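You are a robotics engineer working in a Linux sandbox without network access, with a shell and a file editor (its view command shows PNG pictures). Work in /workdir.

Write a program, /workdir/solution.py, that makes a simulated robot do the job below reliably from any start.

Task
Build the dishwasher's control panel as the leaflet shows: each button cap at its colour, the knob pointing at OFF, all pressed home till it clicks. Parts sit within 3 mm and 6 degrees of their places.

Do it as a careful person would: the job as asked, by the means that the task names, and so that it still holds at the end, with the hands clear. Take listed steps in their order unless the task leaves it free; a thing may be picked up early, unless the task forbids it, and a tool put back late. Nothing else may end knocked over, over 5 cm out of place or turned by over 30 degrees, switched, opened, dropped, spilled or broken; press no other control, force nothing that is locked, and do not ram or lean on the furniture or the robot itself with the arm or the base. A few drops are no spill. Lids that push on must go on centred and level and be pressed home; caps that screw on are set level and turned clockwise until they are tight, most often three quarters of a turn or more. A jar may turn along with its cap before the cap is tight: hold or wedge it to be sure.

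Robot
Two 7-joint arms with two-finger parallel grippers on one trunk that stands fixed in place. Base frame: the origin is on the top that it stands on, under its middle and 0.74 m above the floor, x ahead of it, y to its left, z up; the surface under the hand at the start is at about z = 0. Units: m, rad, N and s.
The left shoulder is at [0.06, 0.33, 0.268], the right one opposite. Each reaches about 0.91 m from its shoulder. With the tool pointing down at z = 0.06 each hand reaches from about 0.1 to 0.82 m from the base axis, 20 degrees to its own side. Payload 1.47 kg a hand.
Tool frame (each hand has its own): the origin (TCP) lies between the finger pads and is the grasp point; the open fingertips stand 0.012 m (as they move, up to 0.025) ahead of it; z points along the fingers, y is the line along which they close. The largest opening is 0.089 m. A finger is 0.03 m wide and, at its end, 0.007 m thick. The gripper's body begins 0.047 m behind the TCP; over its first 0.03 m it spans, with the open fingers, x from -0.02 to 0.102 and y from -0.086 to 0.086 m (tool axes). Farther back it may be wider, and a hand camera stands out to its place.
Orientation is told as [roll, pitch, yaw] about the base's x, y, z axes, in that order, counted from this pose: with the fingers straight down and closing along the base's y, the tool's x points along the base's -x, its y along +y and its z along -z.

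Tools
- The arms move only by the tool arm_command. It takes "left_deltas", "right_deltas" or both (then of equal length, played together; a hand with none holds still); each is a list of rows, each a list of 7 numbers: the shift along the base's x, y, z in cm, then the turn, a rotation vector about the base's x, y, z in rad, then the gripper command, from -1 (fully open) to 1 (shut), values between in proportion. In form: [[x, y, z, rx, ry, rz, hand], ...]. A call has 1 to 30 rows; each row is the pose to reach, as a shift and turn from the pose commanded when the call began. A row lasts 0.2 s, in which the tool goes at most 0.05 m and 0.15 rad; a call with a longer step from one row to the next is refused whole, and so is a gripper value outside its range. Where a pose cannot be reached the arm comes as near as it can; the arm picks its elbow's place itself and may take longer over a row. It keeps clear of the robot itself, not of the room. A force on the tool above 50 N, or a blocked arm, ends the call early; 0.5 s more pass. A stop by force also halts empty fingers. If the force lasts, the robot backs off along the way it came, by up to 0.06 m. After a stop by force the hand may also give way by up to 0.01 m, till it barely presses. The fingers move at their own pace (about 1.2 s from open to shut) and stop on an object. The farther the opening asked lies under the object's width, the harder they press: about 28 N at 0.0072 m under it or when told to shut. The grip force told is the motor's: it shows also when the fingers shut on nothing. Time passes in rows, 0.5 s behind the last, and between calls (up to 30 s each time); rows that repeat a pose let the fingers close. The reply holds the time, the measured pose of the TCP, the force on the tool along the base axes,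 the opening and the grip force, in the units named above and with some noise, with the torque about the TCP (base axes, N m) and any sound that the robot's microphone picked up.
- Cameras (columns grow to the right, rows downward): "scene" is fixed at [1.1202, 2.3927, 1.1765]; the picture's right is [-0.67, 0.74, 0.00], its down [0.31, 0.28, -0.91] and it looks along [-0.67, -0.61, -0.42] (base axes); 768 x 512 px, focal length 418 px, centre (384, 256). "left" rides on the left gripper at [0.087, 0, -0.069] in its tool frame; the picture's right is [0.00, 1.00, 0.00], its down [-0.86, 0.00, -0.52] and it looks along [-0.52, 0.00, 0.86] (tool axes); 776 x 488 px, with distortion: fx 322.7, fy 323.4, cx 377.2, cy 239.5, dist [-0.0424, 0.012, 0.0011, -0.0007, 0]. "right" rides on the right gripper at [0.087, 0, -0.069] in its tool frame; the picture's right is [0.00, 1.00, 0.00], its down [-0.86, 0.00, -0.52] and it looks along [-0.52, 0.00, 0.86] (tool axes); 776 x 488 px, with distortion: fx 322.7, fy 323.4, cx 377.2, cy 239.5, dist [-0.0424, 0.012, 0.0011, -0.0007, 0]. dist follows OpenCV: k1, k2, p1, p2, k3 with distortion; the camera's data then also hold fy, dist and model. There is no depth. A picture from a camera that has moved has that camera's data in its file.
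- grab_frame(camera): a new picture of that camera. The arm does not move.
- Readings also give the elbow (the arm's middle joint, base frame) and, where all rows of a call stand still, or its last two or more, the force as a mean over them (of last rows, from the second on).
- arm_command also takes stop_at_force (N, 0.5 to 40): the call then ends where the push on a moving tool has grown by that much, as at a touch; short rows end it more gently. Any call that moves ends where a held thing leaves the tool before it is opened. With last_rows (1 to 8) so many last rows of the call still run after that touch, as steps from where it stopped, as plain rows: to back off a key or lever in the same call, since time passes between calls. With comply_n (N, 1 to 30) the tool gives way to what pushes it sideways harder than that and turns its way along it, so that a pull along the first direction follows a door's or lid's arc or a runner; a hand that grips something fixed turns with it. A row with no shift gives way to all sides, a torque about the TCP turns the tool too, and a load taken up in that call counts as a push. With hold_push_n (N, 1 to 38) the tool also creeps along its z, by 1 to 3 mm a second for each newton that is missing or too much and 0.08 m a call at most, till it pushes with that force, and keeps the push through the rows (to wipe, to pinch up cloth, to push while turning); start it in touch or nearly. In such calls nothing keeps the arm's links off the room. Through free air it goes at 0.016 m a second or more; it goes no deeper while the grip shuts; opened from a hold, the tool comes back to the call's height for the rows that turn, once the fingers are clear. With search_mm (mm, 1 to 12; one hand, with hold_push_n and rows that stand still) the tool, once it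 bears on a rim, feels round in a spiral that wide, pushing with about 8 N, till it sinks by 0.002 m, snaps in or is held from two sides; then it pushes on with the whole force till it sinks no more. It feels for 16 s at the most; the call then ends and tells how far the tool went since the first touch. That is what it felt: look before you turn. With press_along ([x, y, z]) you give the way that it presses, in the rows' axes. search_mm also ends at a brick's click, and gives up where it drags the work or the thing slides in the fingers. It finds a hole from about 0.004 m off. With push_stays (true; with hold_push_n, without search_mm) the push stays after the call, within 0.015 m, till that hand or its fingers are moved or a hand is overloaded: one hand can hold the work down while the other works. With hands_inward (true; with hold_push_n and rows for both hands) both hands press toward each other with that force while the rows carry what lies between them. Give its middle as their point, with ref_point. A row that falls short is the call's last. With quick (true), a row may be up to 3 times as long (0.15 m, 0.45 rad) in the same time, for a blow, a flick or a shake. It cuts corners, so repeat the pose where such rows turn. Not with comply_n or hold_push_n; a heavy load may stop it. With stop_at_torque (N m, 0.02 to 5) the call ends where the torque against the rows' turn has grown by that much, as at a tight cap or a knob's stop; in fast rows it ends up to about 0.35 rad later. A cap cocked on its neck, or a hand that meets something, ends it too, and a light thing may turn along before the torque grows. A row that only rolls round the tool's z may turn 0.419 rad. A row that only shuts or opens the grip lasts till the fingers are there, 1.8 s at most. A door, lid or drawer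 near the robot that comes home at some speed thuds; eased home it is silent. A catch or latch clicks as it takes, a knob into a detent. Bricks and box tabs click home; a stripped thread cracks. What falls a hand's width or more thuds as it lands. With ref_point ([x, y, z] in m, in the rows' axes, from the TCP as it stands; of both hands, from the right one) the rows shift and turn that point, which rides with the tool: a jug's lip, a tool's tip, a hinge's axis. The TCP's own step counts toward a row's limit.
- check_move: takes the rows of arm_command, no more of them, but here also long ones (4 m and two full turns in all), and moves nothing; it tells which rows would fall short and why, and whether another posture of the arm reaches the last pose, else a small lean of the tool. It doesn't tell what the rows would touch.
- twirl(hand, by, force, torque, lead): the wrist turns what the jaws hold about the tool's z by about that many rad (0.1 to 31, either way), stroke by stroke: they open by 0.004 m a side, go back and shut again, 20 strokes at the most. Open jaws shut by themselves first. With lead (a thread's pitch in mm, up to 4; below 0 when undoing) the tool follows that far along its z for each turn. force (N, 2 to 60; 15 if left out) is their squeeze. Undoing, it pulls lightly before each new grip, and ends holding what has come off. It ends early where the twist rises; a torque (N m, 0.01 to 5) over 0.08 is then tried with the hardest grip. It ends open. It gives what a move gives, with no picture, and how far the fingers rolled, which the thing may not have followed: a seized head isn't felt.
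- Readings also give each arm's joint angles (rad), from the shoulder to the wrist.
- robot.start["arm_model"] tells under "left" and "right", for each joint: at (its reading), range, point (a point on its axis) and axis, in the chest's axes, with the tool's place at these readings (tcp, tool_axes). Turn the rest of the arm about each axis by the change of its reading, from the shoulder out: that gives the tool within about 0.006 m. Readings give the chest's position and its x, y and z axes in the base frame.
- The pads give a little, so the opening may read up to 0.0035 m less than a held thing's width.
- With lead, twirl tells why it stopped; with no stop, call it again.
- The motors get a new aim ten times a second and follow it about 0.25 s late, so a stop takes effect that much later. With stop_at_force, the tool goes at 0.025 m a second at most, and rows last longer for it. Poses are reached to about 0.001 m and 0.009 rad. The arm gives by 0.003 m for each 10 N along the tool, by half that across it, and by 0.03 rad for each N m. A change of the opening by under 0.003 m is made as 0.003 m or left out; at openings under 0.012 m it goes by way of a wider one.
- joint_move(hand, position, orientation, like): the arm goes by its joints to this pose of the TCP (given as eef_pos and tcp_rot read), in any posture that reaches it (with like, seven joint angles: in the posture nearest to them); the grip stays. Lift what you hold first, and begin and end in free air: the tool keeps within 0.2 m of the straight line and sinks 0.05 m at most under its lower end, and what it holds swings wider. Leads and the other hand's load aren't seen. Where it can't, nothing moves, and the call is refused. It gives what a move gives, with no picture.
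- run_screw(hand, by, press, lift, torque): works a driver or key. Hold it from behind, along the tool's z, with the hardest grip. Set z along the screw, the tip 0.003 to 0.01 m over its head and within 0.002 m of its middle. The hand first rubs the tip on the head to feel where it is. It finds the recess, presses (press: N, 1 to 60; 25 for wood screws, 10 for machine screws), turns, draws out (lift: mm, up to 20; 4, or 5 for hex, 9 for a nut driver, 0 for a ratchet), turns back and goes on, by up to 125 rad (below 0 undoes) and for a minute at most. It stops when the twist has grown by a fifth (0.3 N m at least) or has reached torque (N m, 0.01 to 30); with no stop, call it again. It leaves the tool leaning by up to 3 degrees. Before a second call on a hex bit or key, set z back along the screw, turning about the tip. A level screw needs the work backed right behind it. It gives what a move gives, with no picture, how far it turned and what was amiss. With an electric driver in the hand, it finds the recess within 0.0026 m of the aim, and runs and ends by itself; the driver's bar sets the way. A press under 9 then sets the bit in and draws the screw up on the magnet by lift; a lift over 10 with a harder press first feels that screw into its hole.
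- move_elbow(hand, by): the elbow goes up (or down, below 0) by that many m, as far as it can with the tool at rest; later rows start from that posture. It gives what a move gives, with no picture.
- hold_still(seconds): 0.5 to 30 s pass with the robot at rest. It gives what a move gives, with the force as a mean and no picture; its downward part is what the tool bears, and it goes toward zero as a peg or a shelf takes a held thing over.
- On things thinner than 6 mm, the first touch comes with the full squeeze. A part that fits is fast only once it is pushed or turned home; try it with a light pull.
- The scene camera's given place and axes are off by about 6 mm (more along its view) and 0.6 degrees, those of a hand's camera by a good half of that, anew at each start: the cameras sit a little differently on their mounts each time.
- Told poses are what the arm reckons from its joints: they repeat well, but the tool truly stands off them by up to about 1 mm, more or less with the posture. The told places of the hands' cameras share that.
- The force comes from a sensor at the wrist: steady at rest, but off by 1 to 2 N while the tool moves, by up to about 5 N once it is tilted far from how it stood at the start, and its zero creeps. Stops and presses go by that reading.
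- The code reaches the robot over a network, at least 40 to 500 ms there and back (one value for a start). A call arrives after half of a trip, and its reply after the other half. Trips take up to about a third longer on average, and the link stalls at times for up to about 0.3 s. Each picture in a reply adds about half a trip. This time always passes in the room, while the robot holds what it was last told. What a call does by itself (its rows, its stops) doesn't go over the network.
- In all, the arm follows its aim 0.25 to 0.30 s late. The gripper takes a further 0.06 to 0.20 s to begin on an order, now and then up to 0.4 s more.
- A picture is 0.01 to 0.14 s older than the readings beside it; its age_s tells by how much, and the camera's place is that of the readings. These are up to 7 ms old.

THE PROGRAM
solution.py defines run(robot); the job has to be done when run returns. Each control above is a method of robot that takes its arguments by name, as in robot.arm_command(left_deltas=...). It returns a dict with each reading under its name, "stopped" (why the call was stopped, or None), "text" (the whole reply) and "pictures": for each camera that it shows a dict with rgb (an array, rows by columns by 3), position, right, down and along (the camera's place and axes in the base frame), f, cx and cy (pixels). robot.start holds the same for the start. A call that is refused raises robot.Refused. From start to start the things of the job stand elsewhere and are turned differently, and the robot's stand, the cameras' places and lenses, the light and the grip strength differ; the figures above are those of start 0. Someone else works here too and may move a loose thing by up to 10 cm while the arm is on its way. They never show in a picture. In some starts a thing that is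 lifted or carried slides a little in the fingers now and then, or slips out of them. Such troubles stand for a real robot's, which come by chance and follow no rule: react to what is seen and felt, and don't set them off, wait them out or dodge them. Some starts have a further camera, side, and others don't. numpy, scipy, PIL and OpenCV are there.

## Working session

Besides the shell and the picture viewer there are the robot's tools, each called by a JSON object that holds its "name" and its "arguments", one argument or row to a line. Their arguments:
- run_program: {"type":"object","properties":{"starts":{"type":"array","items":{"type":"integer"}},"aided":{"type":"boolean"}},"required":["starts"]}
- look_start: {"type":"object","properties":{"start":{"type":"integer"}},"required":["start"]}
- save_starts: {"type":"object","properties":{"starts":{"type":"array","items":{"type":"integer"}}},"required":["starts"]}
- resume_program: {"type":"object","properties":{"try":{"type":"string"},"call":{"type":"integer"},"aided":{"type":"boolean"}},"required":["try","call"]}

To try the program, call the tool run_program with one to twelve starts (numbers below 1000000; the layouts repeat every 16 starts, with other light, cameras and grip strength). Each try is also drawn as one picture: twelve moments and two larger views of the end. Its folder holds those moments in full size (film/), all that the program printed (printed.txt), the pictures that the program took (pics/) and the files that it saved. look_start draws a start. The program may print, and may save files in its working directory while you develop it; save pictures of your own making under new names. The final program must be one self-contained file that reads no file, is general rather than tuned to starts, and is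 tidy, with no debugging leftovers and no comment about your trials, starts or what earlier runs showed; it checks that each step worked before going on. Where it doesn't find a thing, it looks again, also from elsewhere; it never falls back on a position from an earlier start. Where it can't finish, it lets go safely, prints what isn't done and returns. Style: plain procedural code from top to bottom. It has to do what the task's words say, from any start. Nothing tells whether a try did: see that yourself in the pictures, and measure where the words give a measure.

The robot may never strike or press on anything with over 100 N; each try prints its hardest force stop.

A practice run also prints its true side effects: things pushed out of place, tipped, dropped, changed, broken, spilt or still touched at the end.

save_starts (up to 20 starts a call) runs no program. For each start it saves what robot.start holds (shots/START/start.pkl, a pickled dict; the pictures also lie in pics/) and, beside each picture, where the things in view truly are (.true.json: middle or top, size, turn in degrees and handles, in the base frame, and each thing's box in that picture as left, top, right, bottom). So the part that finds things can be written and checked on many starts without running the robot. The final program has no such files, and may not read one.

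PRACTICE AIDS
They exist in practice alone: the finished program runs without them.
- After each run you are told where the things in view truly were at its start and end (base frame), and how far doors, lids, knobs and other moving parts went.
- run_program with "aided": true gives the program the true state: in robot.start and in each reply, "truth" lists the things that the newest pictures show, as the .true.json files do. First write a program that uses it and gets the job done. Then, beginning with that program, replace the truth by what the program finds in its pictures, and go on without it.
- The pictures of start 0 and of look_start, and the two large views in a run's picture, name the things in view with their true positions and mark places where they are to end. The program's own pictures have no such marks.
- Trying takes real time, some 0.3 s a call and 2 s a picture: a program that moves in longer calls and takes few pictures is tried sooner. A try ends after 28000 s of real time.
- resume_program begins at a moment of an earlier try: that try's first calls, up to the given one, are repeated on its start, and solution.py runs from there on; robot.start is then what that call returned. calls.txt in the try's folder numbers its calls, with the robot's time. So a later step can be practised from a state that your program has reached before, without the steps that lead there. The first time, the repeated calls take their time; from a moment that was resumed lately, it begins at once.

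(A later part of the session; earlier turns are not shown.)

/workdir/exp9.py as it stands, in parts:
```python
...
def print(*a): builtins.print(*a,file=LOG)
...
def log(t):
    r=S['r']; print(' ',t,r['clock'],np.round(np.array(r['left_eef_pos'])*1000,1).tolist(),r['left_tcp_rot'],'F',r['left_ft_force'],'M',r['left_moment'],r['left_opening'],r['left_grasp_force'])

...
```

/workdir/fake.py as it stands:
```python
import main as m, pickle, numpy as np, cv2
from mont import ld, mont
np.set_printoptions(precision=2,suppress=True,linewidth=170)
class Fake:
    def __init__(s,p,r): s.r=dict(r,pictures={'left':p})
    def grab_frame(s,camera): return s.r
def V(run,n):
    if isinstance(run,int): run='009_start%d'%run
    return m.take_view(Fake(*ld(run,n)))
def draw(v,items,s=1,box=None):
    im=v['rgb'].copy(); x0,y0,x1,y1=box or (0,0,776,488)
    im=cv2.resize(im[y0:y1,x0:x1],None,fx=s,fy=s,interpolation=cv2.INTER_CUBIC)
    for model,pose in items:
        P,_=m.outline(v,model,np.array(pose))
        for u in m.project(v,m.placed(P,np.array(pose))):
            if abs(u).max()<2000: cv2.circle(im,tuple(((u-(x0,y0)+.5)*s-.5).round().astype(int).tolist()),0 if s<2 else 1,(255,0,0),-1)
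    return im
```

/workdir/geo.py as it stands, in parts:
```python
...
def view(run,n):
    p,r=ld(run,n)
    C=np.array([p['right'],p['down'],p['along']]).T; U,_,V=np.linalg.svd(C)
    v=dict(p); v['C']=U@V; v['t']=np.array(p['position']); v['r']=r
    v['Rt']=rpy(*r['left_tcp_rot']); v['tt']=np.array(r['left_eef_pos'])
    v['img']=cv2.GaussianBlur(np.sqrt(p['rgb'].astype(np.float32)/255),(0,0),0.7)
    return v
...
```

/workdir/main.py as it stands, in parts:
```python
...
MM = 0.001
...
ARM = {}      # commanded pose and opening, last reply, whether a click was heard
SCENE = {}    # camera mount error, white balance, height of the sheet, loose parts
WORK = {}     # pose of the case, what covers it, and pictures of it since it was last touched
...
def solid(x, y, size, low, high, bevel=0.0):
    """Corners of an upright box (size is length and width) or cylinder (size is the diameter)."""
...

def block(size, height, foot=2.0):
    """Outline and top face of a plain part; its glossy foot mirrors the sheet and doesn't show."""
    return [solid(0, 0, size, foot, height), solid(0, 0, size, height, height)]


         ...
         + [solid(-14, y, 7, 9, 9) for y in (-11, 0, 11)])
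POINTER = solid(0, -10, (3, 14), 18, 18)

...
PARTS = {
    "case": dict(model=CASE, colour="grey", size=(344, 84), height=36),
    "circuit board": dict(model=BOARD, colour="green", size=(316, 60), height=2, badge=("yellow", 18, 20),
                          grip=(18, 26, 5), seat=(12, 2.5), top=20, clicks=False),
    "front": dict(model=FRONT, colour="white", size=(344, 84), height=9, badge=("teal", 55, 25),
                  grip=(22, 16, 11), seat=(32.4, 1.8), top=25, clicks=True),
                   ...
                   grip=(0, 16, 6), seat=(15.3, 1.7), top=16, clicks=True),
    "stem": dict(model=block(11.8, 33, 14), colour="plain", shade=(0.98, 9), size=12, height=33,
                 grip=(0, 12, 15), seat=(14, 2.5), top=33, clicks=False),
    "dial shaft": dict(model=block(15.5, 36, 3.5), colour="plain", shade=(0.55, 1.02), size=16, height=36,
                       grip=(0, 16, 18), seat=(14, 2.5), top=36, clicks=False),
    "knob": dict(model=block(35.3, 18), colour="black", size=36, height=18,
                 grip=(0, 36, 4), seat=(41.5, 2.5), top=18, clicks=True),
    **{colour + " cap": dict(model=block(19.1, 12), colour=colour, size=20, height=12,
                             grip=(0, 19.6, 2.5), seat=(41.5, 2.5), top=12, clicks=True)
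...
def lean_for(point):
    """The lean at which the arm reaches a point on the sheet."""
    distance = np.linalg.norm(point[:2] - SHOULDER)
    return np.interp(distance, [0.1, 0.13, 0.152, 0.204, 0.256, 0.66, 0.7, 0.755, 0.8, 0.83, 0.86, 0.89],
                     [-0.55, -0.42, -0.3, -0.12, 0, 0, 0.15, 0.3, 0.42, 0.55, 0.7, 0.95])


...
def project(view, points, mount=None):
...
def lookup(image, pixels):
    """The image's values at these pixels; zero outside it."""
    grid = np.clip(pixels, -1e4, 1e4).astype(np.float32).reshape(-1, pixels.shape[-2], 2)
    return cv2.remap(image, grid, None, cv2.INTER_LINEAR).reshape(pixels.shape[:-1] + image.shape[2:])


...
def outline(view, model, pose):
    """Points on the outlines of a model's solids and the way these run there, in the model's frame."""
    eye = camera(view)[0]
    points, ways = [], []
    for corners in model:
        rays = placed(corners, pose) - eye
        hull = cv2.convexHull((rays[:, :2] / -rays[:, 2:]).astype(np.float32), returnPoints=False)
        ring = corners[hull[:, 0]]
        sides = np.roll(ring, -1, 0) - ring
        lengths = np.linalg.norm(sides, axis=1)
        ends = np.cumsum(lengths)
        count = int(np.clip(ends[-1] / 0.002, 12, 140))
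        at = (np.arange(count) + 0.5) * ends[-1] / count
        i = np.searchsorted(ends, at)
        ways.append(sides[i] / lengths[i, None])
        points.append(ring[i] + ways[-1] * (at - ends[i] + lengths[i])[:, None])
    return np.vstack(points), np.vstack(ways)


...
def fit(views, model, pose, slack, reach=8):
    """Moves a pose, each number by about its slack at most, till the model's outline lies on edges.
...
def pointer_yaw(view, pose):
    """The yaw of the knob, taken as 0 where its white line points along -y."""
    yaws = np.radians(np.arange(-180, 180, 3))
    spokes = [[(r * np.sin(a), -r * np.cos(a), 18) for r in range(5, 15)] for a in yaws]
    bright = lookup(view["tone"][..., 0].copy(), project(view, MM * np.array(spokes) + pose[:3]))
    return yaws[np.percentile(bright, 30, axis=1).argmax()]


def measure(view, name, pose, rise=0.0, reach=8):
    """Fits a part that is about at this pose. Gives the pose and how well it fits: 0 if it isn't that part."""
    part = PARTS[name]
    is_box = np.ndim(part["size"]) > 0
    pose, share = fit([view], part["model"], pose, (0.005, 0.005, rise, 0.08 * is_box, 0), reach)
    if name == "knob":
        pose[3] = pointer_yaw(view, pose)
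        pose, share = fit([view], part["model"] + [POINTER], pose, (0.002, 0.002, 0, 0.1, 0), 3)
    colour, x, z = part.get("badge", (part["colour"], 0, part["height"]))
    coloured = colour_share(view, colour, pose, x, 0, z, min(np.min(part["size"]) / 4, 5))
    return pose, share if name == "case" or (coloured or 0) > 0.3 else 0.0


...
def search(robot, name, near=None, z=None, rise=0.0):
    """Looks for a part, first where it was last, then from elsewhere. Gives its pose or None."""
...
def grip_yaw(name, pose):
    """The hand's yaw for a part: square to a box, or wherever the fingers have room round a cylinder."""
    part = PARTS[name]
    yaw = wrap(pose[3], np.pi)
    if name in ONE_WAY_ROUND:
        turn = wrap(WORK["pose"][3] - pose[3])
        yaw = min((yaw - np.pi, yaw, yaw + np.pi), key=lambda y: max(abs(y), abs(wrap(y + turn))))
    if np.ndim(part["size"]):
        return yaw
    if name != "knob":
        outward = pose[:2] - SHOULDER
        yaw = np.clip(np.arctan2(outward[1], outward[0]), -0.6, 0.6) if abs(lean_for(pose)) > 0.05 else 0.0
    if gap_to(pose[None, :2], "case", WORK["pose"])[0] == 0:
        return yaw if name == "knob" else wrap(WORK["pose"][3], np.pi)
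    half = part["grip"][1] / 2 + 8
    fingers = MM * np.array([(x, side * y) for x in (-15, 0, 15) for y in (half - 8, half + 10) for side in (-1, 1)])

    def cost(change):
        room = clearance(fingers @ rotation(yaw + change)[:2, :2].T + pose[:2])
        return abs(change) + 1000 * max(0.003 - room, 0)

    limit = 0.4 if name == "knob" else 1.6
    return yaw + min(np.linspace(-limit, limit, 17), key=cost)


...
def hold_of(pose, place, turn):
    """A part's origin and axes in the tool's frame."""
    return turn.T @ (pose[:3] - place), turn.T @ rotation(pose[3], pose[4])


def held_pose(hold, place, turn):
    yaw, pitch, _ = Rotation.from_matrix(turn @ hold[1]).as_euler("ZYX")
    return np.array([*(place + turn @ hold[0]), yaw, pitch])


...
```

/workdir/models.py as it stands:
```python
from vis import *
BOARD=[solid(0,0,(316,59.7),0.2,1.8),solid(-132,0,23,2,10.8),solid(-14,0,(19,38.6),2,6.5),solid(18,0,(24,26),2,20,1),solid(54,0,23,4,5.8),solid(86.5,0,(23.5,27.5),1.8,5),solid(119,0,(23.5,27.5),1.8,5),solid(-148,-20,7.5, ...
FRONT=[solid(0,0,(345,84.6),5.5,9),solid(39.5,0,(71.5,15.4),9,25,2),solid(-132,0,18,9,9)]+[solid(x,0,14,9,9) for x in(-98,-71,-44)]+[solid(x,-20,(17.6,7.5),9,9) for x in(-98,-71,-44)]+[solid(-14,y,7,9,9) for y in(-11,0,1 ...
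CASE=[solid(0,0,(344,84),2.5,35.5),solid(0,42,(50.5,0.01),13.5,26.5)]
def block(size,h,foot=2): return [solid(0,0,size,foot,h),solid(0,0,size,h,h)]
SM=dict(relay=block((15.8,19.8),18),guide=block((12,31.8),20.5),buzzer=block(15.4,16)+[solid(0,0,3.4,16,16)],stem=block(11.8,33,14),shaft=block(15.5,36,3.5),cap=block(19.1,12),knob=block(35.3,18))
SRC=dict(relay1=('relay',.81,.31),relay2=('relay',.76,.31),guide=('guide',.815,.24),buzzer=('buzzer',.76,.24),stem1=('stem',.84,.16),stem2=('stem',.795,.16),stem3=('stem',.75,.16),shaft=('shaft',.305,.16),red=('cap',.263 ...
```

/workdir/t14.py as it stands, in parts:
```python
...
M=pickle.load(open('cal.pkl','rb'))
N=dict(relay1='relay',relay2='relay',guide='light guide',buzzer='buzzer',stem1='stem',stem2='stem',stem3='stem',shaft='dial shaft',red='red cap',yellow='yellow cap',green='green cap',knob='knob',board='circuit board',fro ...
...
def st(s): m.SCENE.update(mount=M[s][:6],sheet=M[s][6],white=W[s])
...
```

```bash
cd /workdir; python3 - <<'E'
s=open('main.py').read()
s=s.replace('''def block(size, height, foot=2.0):
    """Outline and top face of a plain part; its glossy foot mirrors the sheet and doesn't show."""
    return [solid(0, 0, size, foot, height), solid(0, 0, size, height, height)]
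''','''def block(size, height, foot=2.0, bevel=0.0):
    """Outline and top face of a plain part, from the height at which its foot shows."""
    return [solid(0, 0, size, foot, height, bevel), solid(0, 0, np.array(size) - 2 * bevel, height, height)]
''')
s=s.replace('block(11.8, 33, 14)','block(12, 33, 13, 1.2)').replace('block(15.5, 36, 3.5)','block(15.7, 36, 1.5, 1.3)').replace('block(35.3, 18)','block(35.3, 18, 1, 1)').replace('block(19.1, 12)','block(19.1, 12, 0, 0.8)')
s=s.replace('POINTER = solid(0, -10, (3, 14), 18, 18)','POINTER = [solid(0, -10.3, (3.7, 14.5), 18.5, 18.5)]')
s=s.replace('''    bright = lookup(view["tone"][..., 0].copy(), project(view, MM * np.array(spokes) + pose[:3]))
    return yaws[np.percentile(bright, 30, axis=1).argmax()]
''','''    bright = lookup(view["tone"][..., 0].copy(), project(view, MM * np.array(spokes) + pose[:3]))
    rough = yaws[np.percentile(bright, 30, axis=1).argmax()]
    return fit([view], POINTER, (*pose[:3], rough, 0), (0.003, 0.003, 0, 0.3, 0), 4)[0][3]
''')
s=s.replace('''        pose[3] = pointer_yaw(view, pose)
        pose, share = fit([view], part["model"] + [POINTER], pose, (0.002, 0.002, 0, 0.1, 0), 3)
''','''        pose[3] = pointer_yaw(view, pose)
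''')
s=s.replace('''        pose[3] = pointer_yaw(view, pose)
        seen, share = fit([view], PARTS[name]["model"] + [POINTER], pose, (0, 0.001, 0.002, 0.1, 0), 4)
        pose[3] = seen[3] if share > 0.2 else pose[3]
''','''        pose[3] = pointer_yaw(view, pose)
''')
s=s.replace("count = int(np.clip(ends[-1] / 0.002, 12, 140))","count = int(np.clip(ends[-1] / 0.002, 12, 140))")
open('main.py','w').write(s)
E
python3 t14.py | head -24
cat > t19.py <<'E'
from t14 import *
# in-hand appearance of the small parts: fit with x free, z free
for p,n in N.items():
    if p in('board','front'): continue
    o=[]
    for s in M:
        st(s); q0=np.array([SRC[p][1],SRC[p][2],M[s][6],0,0]); q,f=m.measure(V(s,p+'_0'),n,q0)
        if f<.3: continue
        v1=V(s,p+'_1'); oo,ax=m.hold_of(q,v1['tcp'],v1['tool']); h=(oo*(1,0,1),ax)
        r=[]
        for k in '13':
            v=V(s,p+'_'+k); a=m.held_pose(h,v['tcp'],v['tool']); b,f=m.fit([v],m.PARTS[n]['model'],a,(.003,0.001,0,0,0),8); r.append('%.1f'%((b-a)[0]*1e3))
        o.append('/'.join(r)+'(%.2f)'%f)
    print(p,*o)
E
python3 t19.py
```

```text
relay1 0.95(-0.4) 0.85(0.1) 0.94(0.1) 0.91(-0.3) 0.90(-0.2) 0.81(0.0) 0.88(0.2) 0.90(-0.5)
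relay2 0.88 0.00 0.63 0.87 0.86 0.98 0.87 0.90
guide 0.87(-0.3) 0.88(-0.1) 0.77(-0.2) 0.90(-0.5) 0.92(-0.2) 0.88(0.1) 0.83(-0.1) 0.92(-0.0)
buzzer 0.74 0.70 0.72 0.59 0.69 0.76 0.59 0.59
stem1 0.58 0.46 0.65 0.46 0.54 0.50 0.37 0.44
stem2 0.56 0.67 0.65 0.62 0.48 0.52 0.56 0.54
stem3 0.58 0.63 0.62 0.62 0.56 0.54 0.52 0.62
shaft 0.66 0.71 0.69 0.68 0.62 0.65 0.51 0.65
red 0.72 0.75 0.68 0.74 0.75 0.72 0.59 0.69
yellow 0.75 0.75 0.76 0.78 0.75 0.79 0.65 0.69
green 0.62 0.59 0.63 0.56 0.63 0.60 0.49 0.59
knob 0.61(-0.1) 0.59(0.2) 0.59(-1.1) 0.55(-0.2) 0.64(-0.0) 0.60(0.4) 0.00(-114.0) 0.63(1.1)
board 0.52(-0.0) 0.53(0.0) 0.57(0.1) 0.67(-0.0) 0.60(0.1) 0.00(1.0) 0.52(0.2) 0.57(-0.0)
front 0.73(-0.0) 0.81(0.1) 0.80(0.1) 0.74(0.0) 0.80(0.1) 0.73(0.1) 0.67(0.2) 0.70(-0.0)
knob 0 [-0.   -0.    0.   -9.39  0.  ] 0.00 [-0.   -0.    0.   -0.68  0.  ] 0.00
knob 3 [-0.   -0.    0.   15.75  0.  ] 0.00 [ -0.    -0.     0.   -13.95   0.  ] 0.00
knob 4 [ -0.     0.     0.   -19.23   0.  ] 0.00 [ -0.    0.    0.  115.5   0. ] 0.00
knob 5 [-0.  -0.   0.   2.7  0. ] 0.00 [ -0.     0.     0.   -10.08   0.  ] 0.00
knob 6 [ -0.    -0.     0.   -12.14   0.  ] 0.00 [ -0.    -0.     0.   -24.61   0.  ] 0.00
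knob 7 [ -0.    -0.     0.   -10.95   0.  ] 0.00 [ -0.    -0.     0.   -12.98   0.  ] 0.00
knob 9 [ -0.    -0.     0.   -23.28   0.  ] 0.00 [ -0.    -0.     0.   -26.13  -0.  ] 0.00
board 0 [-0.09  0.    1.04 -0.95  4.76] 0.62 [-0.04  0.    1.27 -0.85  2.  ] 0.58
board 3 [0.31 0.   0.96 1.08 4.22] 0.52 [ 0.58  0.    0.46  1.1  11.73] 0.37
board 4 [ 0.37  0.    0.92 -1.4   3.64] 0.61 [ 0.38  0.    1.1  -1.16  0.66] 0.59
relay1 0.0/0.1(0.82) -0.1/-0.4(0.56) -0.8/-0.5(0.79) -0.3/-0.3(0.69) -0.1/-0.2(0.76) -0.2/-0.3(0.88) -0.0/-0.3(0.57) -0.3/-0.5(0.63)
relay2 0.1/0.1(0.64) -0.4/-0.4(0.76) 0.0/0.1(0.49) 0.0/0.1(0.73) 0.0/-0.2(0.74) 0.2/0.3(0.76) -0.1/-0.1(0.67)
guide -0.6/-0.7(0.66) 0.1/-0.1(0.58) 0.0/-0.0(0.75) 0.3/0.2(0.56) -0.3/-0.3(0.53) 0.2/0.2(0.80) 0.1/0.1(0.34) 0.2/-0.0(0.67)
buzzer 0.1/-0.2(0.44) -0.6/-0.6(0.61) -0.3/-0.3(0.57) -0.6/-0.7(0.58) 0.1/-0.2(0.60) 0.2/0.1(0.71) 0.2/-0.2(0.48) 0.3/-0.2(0.64)
stem1 -0.5/-0.5(0.50) -1.0/-1.2(0.45) 0.1/0.1(0.41) -0.0/-0.5(0.52) 0.1/-0.1(0.52) 0.1/0.3(0.35) 0.1/0.1(0.41) -0.2/-0.7(0.50)
stem2 0.2/-0.4(0.40) 0.0/-0.5(0.52) 0.3/0.1(0.48) -0.2/-0.4(0.55) 0.2/-0.1(0.45) -0.0/-0.4(0.48) 0.3/-0.3(0.35) 0.1/-0.6(0.50)
stem3 -0.3/-0.1(0.45) -0.1/-0.1(0.60) -0.5/-0.5(0.65) -0.5/-0.4(0.57) -0.1/-0.1(0.67) -0.2/0.0(0.50) -0.5/-0.7(0.55) 0.0/-0.2(0.55)
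shaft -0.4/-0.4(0.51) -0.3/-0.3(0.70) -0.5/-0.6(0.66) -0.3/-0.3(0.60) -0.3/-0.3(0.78) -1.0/-1.0(0.69) -0.3/-0.3(0.54) -0.4/-0.4(0.59)
red -0.5/-0.5(0.70) -0.1/-0.1(0.74) -1.0/-0.9(0.70) -0.7/-0.7(0.82) -0.5/-0.6(0.82) -0.5/-0.4(0.78) -0.4/-0.1(0.82) -0.9/-0.9(0.68)
yellow -0.6/-0.6(0.64) -1.2/-1.3(0.51) -1.2/-1.0(0.74) -0.2/-0.3(0.76) -0.7/-0.8(0.71) -0.8/-0.7(0.93) -0.7/-0.7(0.59) -0.8/-0.6(0.72)
green -0.7/-0.7(0.55) -0.9/-0.9(0.54) -0.5/-0.6(0.75) -0.4/-0.4(0.78) -0.7/-0.7(0.62) -0.9/-0.9(0.74) -0.2/-0.4(0.61) -1.2/-1.1(0.60)
knob -0.4/-0.4(0.49) -0.6/-0.2(0.37) -0.7/-1.7(0.53) 0.1/0.1(0.47) -0.7/-0.7(0.51) -0.8/-0.8(0.47) -0.2/-0.2(0.59)
```

```bash
cd /workdir; df -h . | tail -1; du -sh runs; cat > hook.py <<'E'


# ================= development hook =================
import pickle as _pk, time as _tm, traceback as _tb
np.set_printoptions(precision=1, suppress=True, linewidth=200)
_LOG = open("log.txt", "w", buffering=1)
_D = dict(depth=0, n=0, call=0)


def _f(a):
    if isinstance(a, np.ndarray) and a.shape == (5,):
        return "P(%.1f %.1f %.1f y%.1f p%.1f)" % (*a[:3] * 1e3, *np.degrees(a[3:]))
    if isinstance(a, np.ndarray) and a.shape == (3,):
        return "(%.1f %.1f %.1f)" % tuple(a * 1e3)
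    if isinstance(a, np.ndarray) and a.shape == (3, 3):
        return "R" + str(np.round(Rotation.from_matrix(a).as_euler("ZYX", degrees=True), 1))
    if isinstance(a, (tuple, list)):
        return "[" + ", ".join(_f(b) for b in a) + "]"
    if isinstance(a, dict):
        return "v%s" % a.get("n", "")
    if isinstance(a, float):
        return "%.3f" % a
    return "" if isinstance(a, _Proxy) else str(a)


def _log(*a):
    print("  " * _D["depth"] + " ".join(str(b) for b in a), file=_LOG)


class _Proxy:
    def __init__(s, robot):
        s.robot, s.start, s.Refused = robot, robot.start, robot.Refused

    def __getattr__(s, name):
        def call(**k):
            r = getattr(s.robot, name)(**k)
            _D["call"] += 1
            if name == "grab_frame":
                _D["n"] += 1
                rd = {q: v for q, v in (r if "left_eef_pos" in r else ARM["reply"]).items() if q != "pictures"}
                rd["state"] = (dict(SCENE), {q: v for q, v in WORK.items() if q != "views"})
                rd["truth"] = r.get("truth")
                _pk.dump((r["pictures"][k["camera"]], rd), open("v%d.pkl" % _D["n"], "wb"))
                _log("#%d PIC v%d" % (_D["call"], _D["n"]), "left_eef_pos" in r)
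            else:
                rows = k.get("left_deltas", [])
                _log("#%d t%.0f" % (_D["call"], r["clock"]), name[:3], len(rows), k.get("stop_at_force", ""), _f(np.array(r["left_eef_pos"])),
                     "F", r["left_ft_force"], "o%.1f" % (r["left_opening"] * 1e3), r.get("heard", "") or "", (r["stopped"] or "")[:60])
            return r
        return call


def _trace(fn):
    def wrapped(*a, **k):
        quiet = fn.__name__ in ("measure", "spot", "track_work", "check_hold", "take_view", "calibrate")
        if fn.__name__ == "measure" and _D.get("spot"):
            return fn(*a, **k)
        if not quiet:
            _log(">", fn.__name__, _f(a))
        _D["depth"] += 1
        _D["spot"] = _D.get("spot", 0) + (fn.__name__ == "spot")
        try:
            r = fn(*a, **k)
        finally:
            _D["depth"] -= 1
            _D["spot"] -= fn.__name__ == "spot"
        if fn.__name__ == "take_view":
            r["n"] = _D["n"]
        else:
            _log("<", fn.__name__, _f(a) if quiet else "", "=", _f(r), _f(WORK["pose"]) if fn.__name__ == "track_work" else "")
        return r
    return wrapped


for _n in TRACED:
    if _n in globals():
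        globals()[_n] = _trace(globals()[_n])
_run = run


def run(robot):
    try:
        _run(_Proxy(robot))
    except Exception:
        _log(_tb.format_exc())
        print(_tb.format_exc()[-400:])
E
cat > build.sh <<'E'
#!/bin/bash
# dev build: main.py + hook
cd /workdir
cat main.py > solution.py
echo 'TRACED = "take_view measure spot track_work check_hold calibrate search survey locate_work close_in grip pick_up set_down lower_into_place press_home look_in_place fit_part stand_up recover inspect".split()' >> solution.py
cat hook.py >> solution.py
python3 -c "import ast;ast.parse(open('solution.py').read())"
E
chmod +x build.sh; ./build.sh
```

```text
/dev/vda        252G  2.9G   79G   4% /
1.5G	runs
```

{"name": "run_program", "arguments": {
  "starts": [16,19],
  "aided": true
}}

```text
start 16: the program ran to its end; ended at 645 s after 424 calls; force stops 0; side effects: none; picture: runs/010_start16/film.png
truly, at the start (base frame, m): panel case middle [0.53, 0.185, 0.027], turned 180.0 degrees; circuit board middle [0.53, 0.305, 0.019], turned 180.0 degrees; light guide middle [0.815, 0.24, 0.023], turned 180.0 degrees; button stem middle [0.75, 0.16, 0.026], turned 180.0 degrees; button stem middle [0.795, 0.16, 0.026], turned 180.0 degrees; button stem middle [0.84, 0.16, 0.026], turned 180.0 degrees; dial shaft middle [0.305, 0.16, 0.027], turned 180.0 degrees; relay middle [0.76, 0.31, 0.018], turned 180.0 degrees; relay middle [0.81, 0.31, 0.018], turned 180.0 degrees; buzzer middle [0.76, 0.24, 0.017], turned 180.0 degrees; panel front middle [0.53, 0.055, 0.022], turned 180.0 degrees; red button cap middle [0.263, 0.31, 0.015], turned 180.0 degrees; yellow button cap middle [0.211, 0.31, 0.015], turned 180.0 degrees; green button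 cap middle [0.315, 0.31, 0.015], turned 180.0 degrees; programme knob middle [0.28, 0.235, 0.018], turned 180.0 degrees; control panel leaflet middle [0.557, -0.155, 0.133], turned -179.0 degrees
truly, at the end (base frame, m): panel case middle [0.533, 0.185, 0.027], turned 180.0 degrees; light guide middle [0.519, 0.184, 0.037], turned 180.0 degrees; panel front middle [0.533, 0.185, 0.053], turned 180.0 degrees; red button cap middle [0.489, 0.185, 0.056], turned -175.0 degrees; yellow button cap middle [0.462, 0.185, 0.056], turned -173.0 degrees; green button cap middle [0.435, 0.185, 0.056], turned 179.0 degrees; programme knob middle [0.401, 0.185, 0.058], turned -180.0 degrees; control panel board middle [0.53, 0.18, 0.009], turned -180.0 degrees; control panel leaflet middle [0.557, -0.155, 0.133], turned -179.0 degrees
The control panel is built.

start 19: the program ran to its end; ended at 691 s after 409 calls; force stops 0; side effects: none; picture: runs/010_start19/film.png
truly, at the start (base frame, m): panel case middle [0.53, 0.185, 0.027], turned 180.0 degrees; circuit board middle [0.53, 0.305, 0.019], turned 180.0 degrees; light guide middle [0.815, 0.24, 0.023], turned 180.0 degrees; button stem middle [0.75, 0.16, 0.026], turned 180.0 degrees; button stem middle [0.84, 0.16, 0.026], turned 180.0 degrees; dial shaft middle [0.305, 0.16, 0.027], turned 180.0 degrees; relay middle [0.76, 0.31, 0.018], turned 180.0 degrees; relay middle [0.81, 0.31, 0.018], turned 180.0 degrees; buzzer middle [0.76, 0.24, 0.017], turned 180.0 degrees; panel front middle [0.53, 0.055, 0.022], turned 180.0 degrees; green button cap middle [0.315, 0.31, 0.015], turned 180.0 degrees; programme knob middle [0.28, 0.235, 0.018], turned 180.0 degrees; control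 panel leaflet middle [0.558, -0.168, 0.133], turned -175.0 degrees; control panel board middle [0.53, 0.18, 0.009], turned 180.0 degrees
truly, at the end (base frame, m): panel case middle [0.53, 0.185, 0.027], turned 180.0 degrees; light guide middle [0.516, 0.185, 0.037], turned -179.0 degrees; panel front middle [0.53, 0.185, 0.053], turned 180.0 degrees; red button cap middle [0.486, 0.185, 0.056], turned -175.0 degrees; yellow button cap middle [0.459, 0.185, 0.056], turned -173.0 degrees; green button cap middle [0.432, 0.185, 0.056], turned -180.0 degrees; programme knob middle [0.398, 0.185, 0.058], turned -180.0 degrees; control panel board middle [0.53, 0.18, 0.009], turned 180.0 degrees; control panel leaflet middle [0.558, -0.168, 0.133], turned -175.0 degrees
The control panel is built.
```

View /workdir/runs/010_start16/film.png

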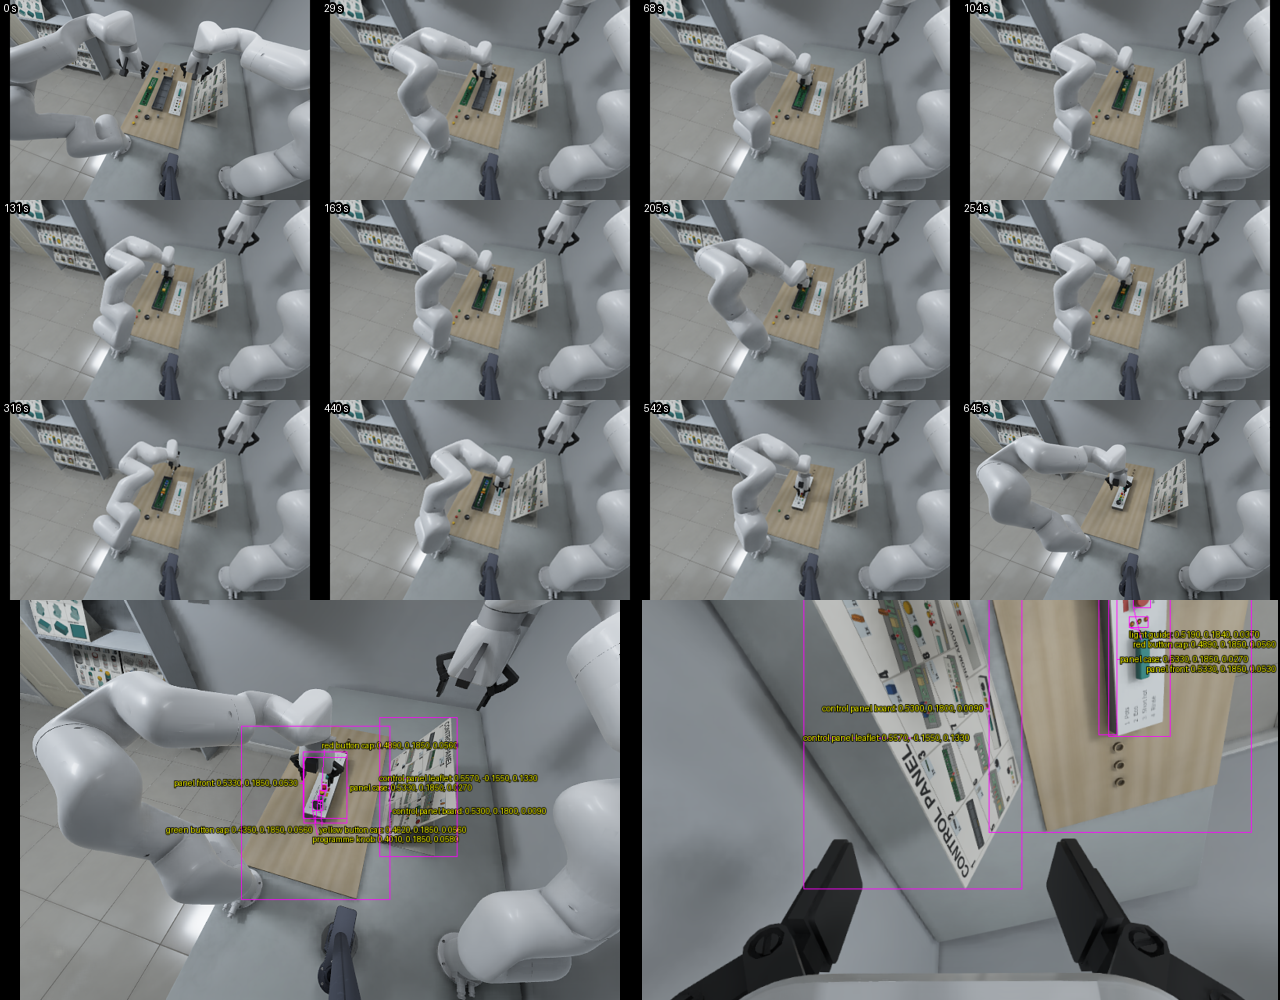

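```bash
cd /workdir; sed -n 1,150p runs/010_start16/log.txt | grep -v "< spot" | cut -c1-190
```

```text
#1 t1 arm 0  (350.2 302.2 349.0) F [-0.1, -0.1, 0.0] o88.7  
#2 t3 arm 0  (350.3 302.1 349.0) F [0.1, -0.2, 0.0] o88.7  
#3 t8 joi 0  (450.5 248.5 270.0) F [0.0, -0.1, -0.2] o88.7  
> survey []
  #4 t10 arm 2  (451.8 199.8 259.9) F [-0.3, -0.2, 0.0] o88.7  
    #5 PIC v1 False
  #6 t13 arm 5  (288.3 200.8 274.5) F [0.2, 0.0, 0.0] o88.7  
    #7 PIC v2 False
  #8 t16 arm 10  (662.6 200.1 225.6) F [0.0, -0.1, 0.1] o88.7  
    #9 PIC v3 False
  #10 t22 arm 5  (498.9 182.8 140.0) F [0.3, 0.0, -0.1] o88.7  
    #11 PIC v4 False
  #12 t26 arm 12  (512.8 124.5 160.9) F [-0.3, 0.4, -0.1] o88.7  
    #13 PIC v5 False
  #14 t29 arm 11  (530.8 182.9 160.8) F [0.1, -0.1, -0.2] o88.7  
    #15 PIC v6 False
  #16 t32 arm 11  (513.1 242.7 161.6) F [-0.1, 0.2, -0.2] o88.7  
    #17 PIC v7 False
  < calibrate [[v4, v5, v6, v7, v1, v3], [P(527.4 182.8 -9.3 y0.1 p0.0), P(530.0 305.4 4.1 y0.3 p0.0), P(530.5 54.2 4.0 y0.2 p0.0)]] = [[P(529.5 184.8 8.4 y-0.1 p0.0), P(530.0 305.2 8.4 y-0.
< survey  = [[circuit board, 0], [relay, 119.400], [relay, 86.500], [light guide, -14], [buzzer, 54.200], [stem, -44], [stem, -71], [stem, -98], [dial shaft, -132], [front, 0], [red cap, -44
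> fit_part [, circuit board, 0]
  > pick_up [, circuit board, P(530.0 305.2 8.4 y-0.1 p0.0)]
    > close_in [, circuit board, P(530.0 305.2 8.4 y-0.1 p0.0)]
      #18 t49 arm 11  (548.5 305.2 111.1) F [-0.2, -0.2, 0.1] o41.6  
      #19 t51 arm 2  (548.0 305.7 73.2) F [0.1, 0.0, -0.2] o41.6  
        #20 PIC v8 False
      < measure [v8, circuit board, P(530.0 305.2 8.4 y-0.1 p0.0)] = [P(529.5 304.8 8.4 y-0.2 p0.0), 0.688] 
    < close_in  = [P(529.5 304.8 8.4 y-0.2 p0.0), (547.5 304.8 38.4), R[ -0.2   0.  180. ]] 
    > grip [, circuit board, P(529.5 304.8 8.4 y-0.2 p0.0), (547.5 304.8 38.4), R[ -0.2   0.  180. ]]
      #21 t52 arm 1  (548.0 305.5 73.4) F [0.1, 0.2, -0.1] o41.6  
      #22 t53 arm 1  (547.3 304.3 73.4) F [0.2, 0.0, -0.2] o41.6  
      #23 t54 arm 1  (547.4 304.5 73.5) F [0.3, 0.1, 0.2] o41.6  
      #24 t56 arm 8 5 (547.7 304.8 38.6) F [0.5, 0.1, 0.0] o41.6  
      #25 t58 arm 1  (547.6 304.8 38.6) F [0.0, 0.3, -0.4] o25.9  
      #26 t60 arm 5  (547.1 304.8 58.9) F [0.0, 0.3, -1.4] o25.9  
      #27 t62 arm 3  (546.9 305.0 111.6) F [0.1, 0.0, -1.3] o25.9  
    < grip  = [(-18.1 0.0 30.2), R[  0.   0. 180.]] 
  < pick_up  = [[(-18.1 0.0 30.2), R[  0.   0. 180.]], P(529.5 304.8 8.4 y-0.2 p0.0)] 
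  > lower_into_place [, circuit board, 0, [(-18.1 0.0 30.2), R[  0.   0. 180.]]]
    #28 t63 arm 1  (548.0 305.2 112.0) F [0.3, 0.1, -1.2] o25.9  
      #29 PIC v9 False
    < track_work [v9] = True P(529.5 184.8 8.4 y-0.1 p0.0)
    < check_hold [v9, circuit board, [(-18.1 0.0 30.2), R[  0.   0. 180.]]] = [(-18.1 -0.0 30.2), R[  -0.    -0.  -179.8]] 
    #30 t65 arm 3  (547.9 184.8 111.5) F [0.5, -0.5, -1.3] o25.9  
    #31 t66 arm 3  (547.8 184.5 74.7) F [0.2, 0.0, -1.2] o25.9  
      #32 PIC v10 False
    < check_hold [v10, circuit board, [(-18.1 -0.0 30.2), R[  -0.    -0.  -179.8]]] = [(-18.1 -0.0 30.2), R[  -0.    -0.  -179.6]] 
    #33 t68 arm 1  (547.6 184.7 74.9) F [0.0, -0.1, -0.8] o25.9  
    #34 t71 arm 15 3 (548.0 184.9 50.7) F [0.2, -0.1, -0.3] o25.9  stopped in row 15 (left hand): the force on the tool changed
  < lower_into_place  = True 
  #35 t73 arm 1  (547.2 184.7 50.5) F [0.0, 0.0, -0.1] o34.4  
  #36 t75 arm 4  (547.1 184.9 90.8) F [0.2, -0.2, -0.1] o34.4  
  > press_home [, circuit board, 0]
    #37 t76 arm 2  (547.6 184.8 111.5) F [-0.1, -0.1, 0.0] o34.4  
    #38 t78 arm 1  (547.6 184.8 111.5) F [0.1, -0.1, 0.1] o0.0  
    #39 t79 arm 3  (546.4 184.8 77.0) F [-0.1, 0.0, -0.4] o0.0  
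    #40 t80 arm 1  (548.2 185.0 77.3) F [0.2, -0.1, 0.0] o0.0  
    #41 t81 arm 1  (547.4 184.9 77.5) F [0.1, 0.0, -0.5] o0.0  
    #42 t84 arm 9 3 (548.0 184.6 65.2) F [0.2, 0.2, 0.4] o0.0  stopped in row 9 (left hand): the force on the tool changed 
    #43 t85 arm 3  (547.2 184.6 85.1) F [-0.2, 0.1, -0.1] o0.0  
  < press_home  = True 
< fit_part  = True 
> fit_part [, relay, 119.400]
  > pick_up [, relay, P(809.7 308.6 8.4 y0.2 p0.0)]
    > close_in [, relay, P(809.7 308.6 8.4 y0.2 p0.0)]
      #44 t87 arm 2  (548.0 184.2 111.3) F [0.2, -0.1, -0.4] o0.0  
      #45 t89 arm 8  (802.1 308.2 114.2) F [0.0, -0.5, -0.1] o36.0  
      #46 t90 arm 2  (802.2 308.4 77.4) F [-0.2, 0.0, -0.1] o36.0  
        #47 PIC v11 False
      < measure [v11, relay, P(809.7 308.6 8.4 y0.2 p0.0)] = [P(810.0 309.6 8.4 y-0.0 p0.0), 0.919] 
    < close_in  = [P(810.0 309.6 8.4 y-0.0 p0.0), (802.9 309.6 42.7), R[ -0.  -16.4 180. ]] 
    > grip [, relay, P(810.0 309.6 8.4 y-0.0 p0.0), (802.9 309.6 42.7), R[ -0.  -16.4 180. ]]
      #48 t92 arm 1  (802.8 310.0 77.1) F [-0.1, -0.1, -0.4] o36.0  
      #49 t93 arm 1  (802.9 308.9 78.3) F [0.2, -0.1, -0.2] o36.0  
      #50 t94 arm 1  (802.8 309.9 77.2) F [0.0, 0.2, -0.2] o36.0  
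      #51 t96 arm 8 5 (802.3 309.9 42.1) F [-0.2, -0.1, -0.3] o36.0  
      #52 t98 arm 1  (802.3 309.9 41.8) F [-0.1, -0.1, -0.1] o20.0  
      #53 t100 arm 5  (803.2 309.3 62.3) F [0.1, 0.2, -0.3] o20.0  
      #54 t101 arm 3  (802.1 309.8 114.7) F [0.1, 0.0, 0.0] o20.0  
    < grip  = [(-2.0 0.0 34.2), R[  0.  -16.4 180. ]] 
  < pick_up  = [[(-2.0 0.0 34.2), R[  0.  -16.4 180. ]], P(810.0 309.6 8.4 y-0.0 p0.0)] 
  > lower_into_place [, relay, 119.400, [(-2.0 0.0 34.2), R[  0.  -16.4 180. ]]]
    #55 t104 arm 6  (640.0 184.4 114.5) F [0.1, -0.1, -0.2] o20.0  
      #56 PIC v12 False
    < track_work [v12] = True P(529.0 184.6 8.4 y-0.1 p0.0)
    < check_hold [v12, relay, [(-2.0 0.0 34.2), R[  0.  -16.4 180. ]]] = [(-2.0 0.0 34.2), R[  0.  -16.4 180. ]] 
    #57 t106 arm 3  (640.2 184.4 80.7) F [0.0, 0.1, 0.0] o20.0  
      #58 PIC v13 False
    < check_hold [v13, relay, [(-2.0 0.0 34.2), R[  0.  -16.4 180. ]]] = [(-2.0 0.0 34.2), R[  0.  -16.4 180. ]] 
    < track_work [v13] = True P(529.3 184.6 8.4 y-0.1 p0.0)
    #59 t107 arm 1  (640.2 184.5 80.9) F [0.0, 0.2, 0.0] o20.0  
    #60 t108 arm 1  (641.3 185.0 80.8) F [-0.2, 0.0, -0.2] o20.0  
    #61 t109 arm 1  (641.3 183.8 80.9) F [0.0, 0.2, -0.3] o20.0  
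    #62 t110 arm 1  (641.0 184.7 81.6) F [-0.2, -0.1, 0.1] o20.0  
    #63 t114 arm 15 3 (641.1 184.4 57.5) F [0.2, -0.1, 0.1] o20.0  stopped in row 15 (left hand): the force on the tool changed
  < lower_into_place  = True 
  #64 t115 arm 1  (641.0 185.2 57.5) F [-0.1, -0.2, -0.1] o28.1  
  #65 t117 arm 4  (641.0 184.6 97.9) F [-0.1, 0.3, -0.3] o28.1  
  > press_home [, relay, 119.400]
    #66 t118 arm 1  (640.6 184.9 114.6) F [-0.1, 0.0, 0.0] o28.1  
    #67 t120 arm 3  (648.4 184.5 111.1) F [0.1, -0.6, 0.0] o0.0  
    #68 t121 arm 3  (648.1 184.7 79.0) F [0.0, -0.1, 0.0] o0.0  
    #69 t122 arm 1  (648.1 184.8 78.7) F [0.2, -0.1, -0.1] o0.0  
    #70 t123 arm 1  (649.6 184.2 78.7) F [0.1, -0.1, 0.0] o0.0  
    #71 t124 arm 1  (648.1 185.1 78.4) F [-0.1, -0.1, 0.1] o0.0  
    #72 t125 arm 1  (648.6 184.1 78.7) F [0.1, -0.1, -0.2] o0.0  
    #73 t128 arm 9 3 (649.1 184.1 66.3) F [-0.1, 0.1, 0.6] o0.0  stopped in row 9 (left hand): the force on the tool changed 
    #74 t131 arm 18 22 (648.7 184.3 66.3) F [-0.3, 0.2, 1.5] o0.0  stopped in row 11 (left hand): the force on the tool changed
    #75 t135 arm 18 40 (647.7 184.5 65.6) F [-1.0, 0.4, 2.9] o0.0 snap stopped in row 18 (left hand): the force on the tool changed
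    #76 t136 arm 3  (647.2 184.5 84.2) F [0.1, -0.1, 0.1] o0.0  
  < press_home  = True 
< fit_part  = True 
> fit_part [, relay, 86.500]
  > pick_up [, relay, P(759.6 308.8 8.4 y-1.2 p0.0)]
    > close_in [, relay, P(759.6 308.8 8.4 y-1.2 p0.0)]
      #77 t138 arm 2  (647.5 184.4 110.5) F [0.1, 0.0, -0.6] o0.0  
      #78 t140 arm 5  (755.6 307.5 112.1) F [0.0, -0.1, -0.1] o36.0  
      #79 t142 arm 2  (755.5 307.7 75.4) F [-0.2, -0.2, -0.2] o36.0  
        #80 PIC v14 False
      < measure [v14, relay, P(759.6 308.8 8.4 y-1.2 p0.0)] = [P(760.1 309.9 8.4 y-0.2 p0.0), 0.942] 
```

```bash
cd /workdir; python3 - <<'E'
s=open('main.py').read()
s=s.replace('''        yaw = np.clip(np.arctan2(outward[1], outward[0]), -0.6, 0.6) if abs(lean_for(pose)) > 0.05 else 0.0
''','''        bearing = np.arctan2(outward[1], outward[0])
        yaw = np.clip(bearing - np.clip(bearing, -0.25, 0.25), -0.6, 0.6) if abs(lean_for(pose)) > 0.05 else 0.0
''')
open('main.py','w').write(s)
E
./build.sh
cat > summ.py <<'E'
import sys,re,glob
for d in sys.argv[1:]:
    L=open(d+'/log.txt').read().split('\n'); out=[]; part=''; nm=0; lo=1
    for i,l in enumerate(L):
        t=l.strip()
        if t.startswith('> fit_part'): part=t[14:-1].replace('.400','').replace('.500','').replace('.200',''); nt=0; op=None; pushes=0
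        if 'left the tool' in t or ('stopped' in t and 'force on the tool changed' not in t): out.append(f'{part}: {t[:150]}')
        if re.match(r'< (close_in|grip|pick_up|search|lower_into_place|press_home|fit_part|locate_work|look_in_place|survey|stand_up|recover|inspect)\s+= (None|False)',t): out.append(f'{part}: L{i+1} {t[2:]}')
        if t.startswith('< track_work') and 'False' in t: out.append(f'{part}: L{i+1} track False')
        if t.startswith(('< search','< set_down')) and 'None' not in t: out.append(f'{part}: L{i+1} {t[2:]}')
        if t.startswith('< check_hold'):
            g=re.findall(r'\[\(([-\d. ]+)\), R\[([-\d. ]+)\]\]',t)
            if len(g)==2:
                a,b=[[float(x) for x in (p+' '+q).split()] for p,q in g]
                df=[round((y-x+180)%360-180,1) for x,y in zip(a,b)]
                if max(map(abs,df))>1.5: out.append(f'{part}: L{i+1} hold change {df}')
        if t.startswith('> lower_into'): nt=0
        if re.search(r'arm \d+ 7 ',t): out.append(f'{part}: L{i+1} 7N {t[:48]}')
        if 'Traceback' in t: out.append('CRASH '+L[-2])
    last=[l for l in L if re.match(r'\s*#\d+ t',l)][-1].split()[:2]
    print(d.split('/')[-1],*last,open(d+'/printed.txt').read().strip()[-80:])
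    for o in out: print('    ',o)
E
python3 summ.py runs/010*
```

```text
010_start16 #424 t645 The control panel is built.
     stem, -71: L360 7N #213 t338 arm 4 7 (451.9 184.8 68.0) F [-0.3, -0
010_start19 #409 t690 The control panel is built.
     relay, 86: L143 close_in  = None
     relay, 86: L150 search  = P(689.9 341.1 8.9 y0.7 p0.0)
```

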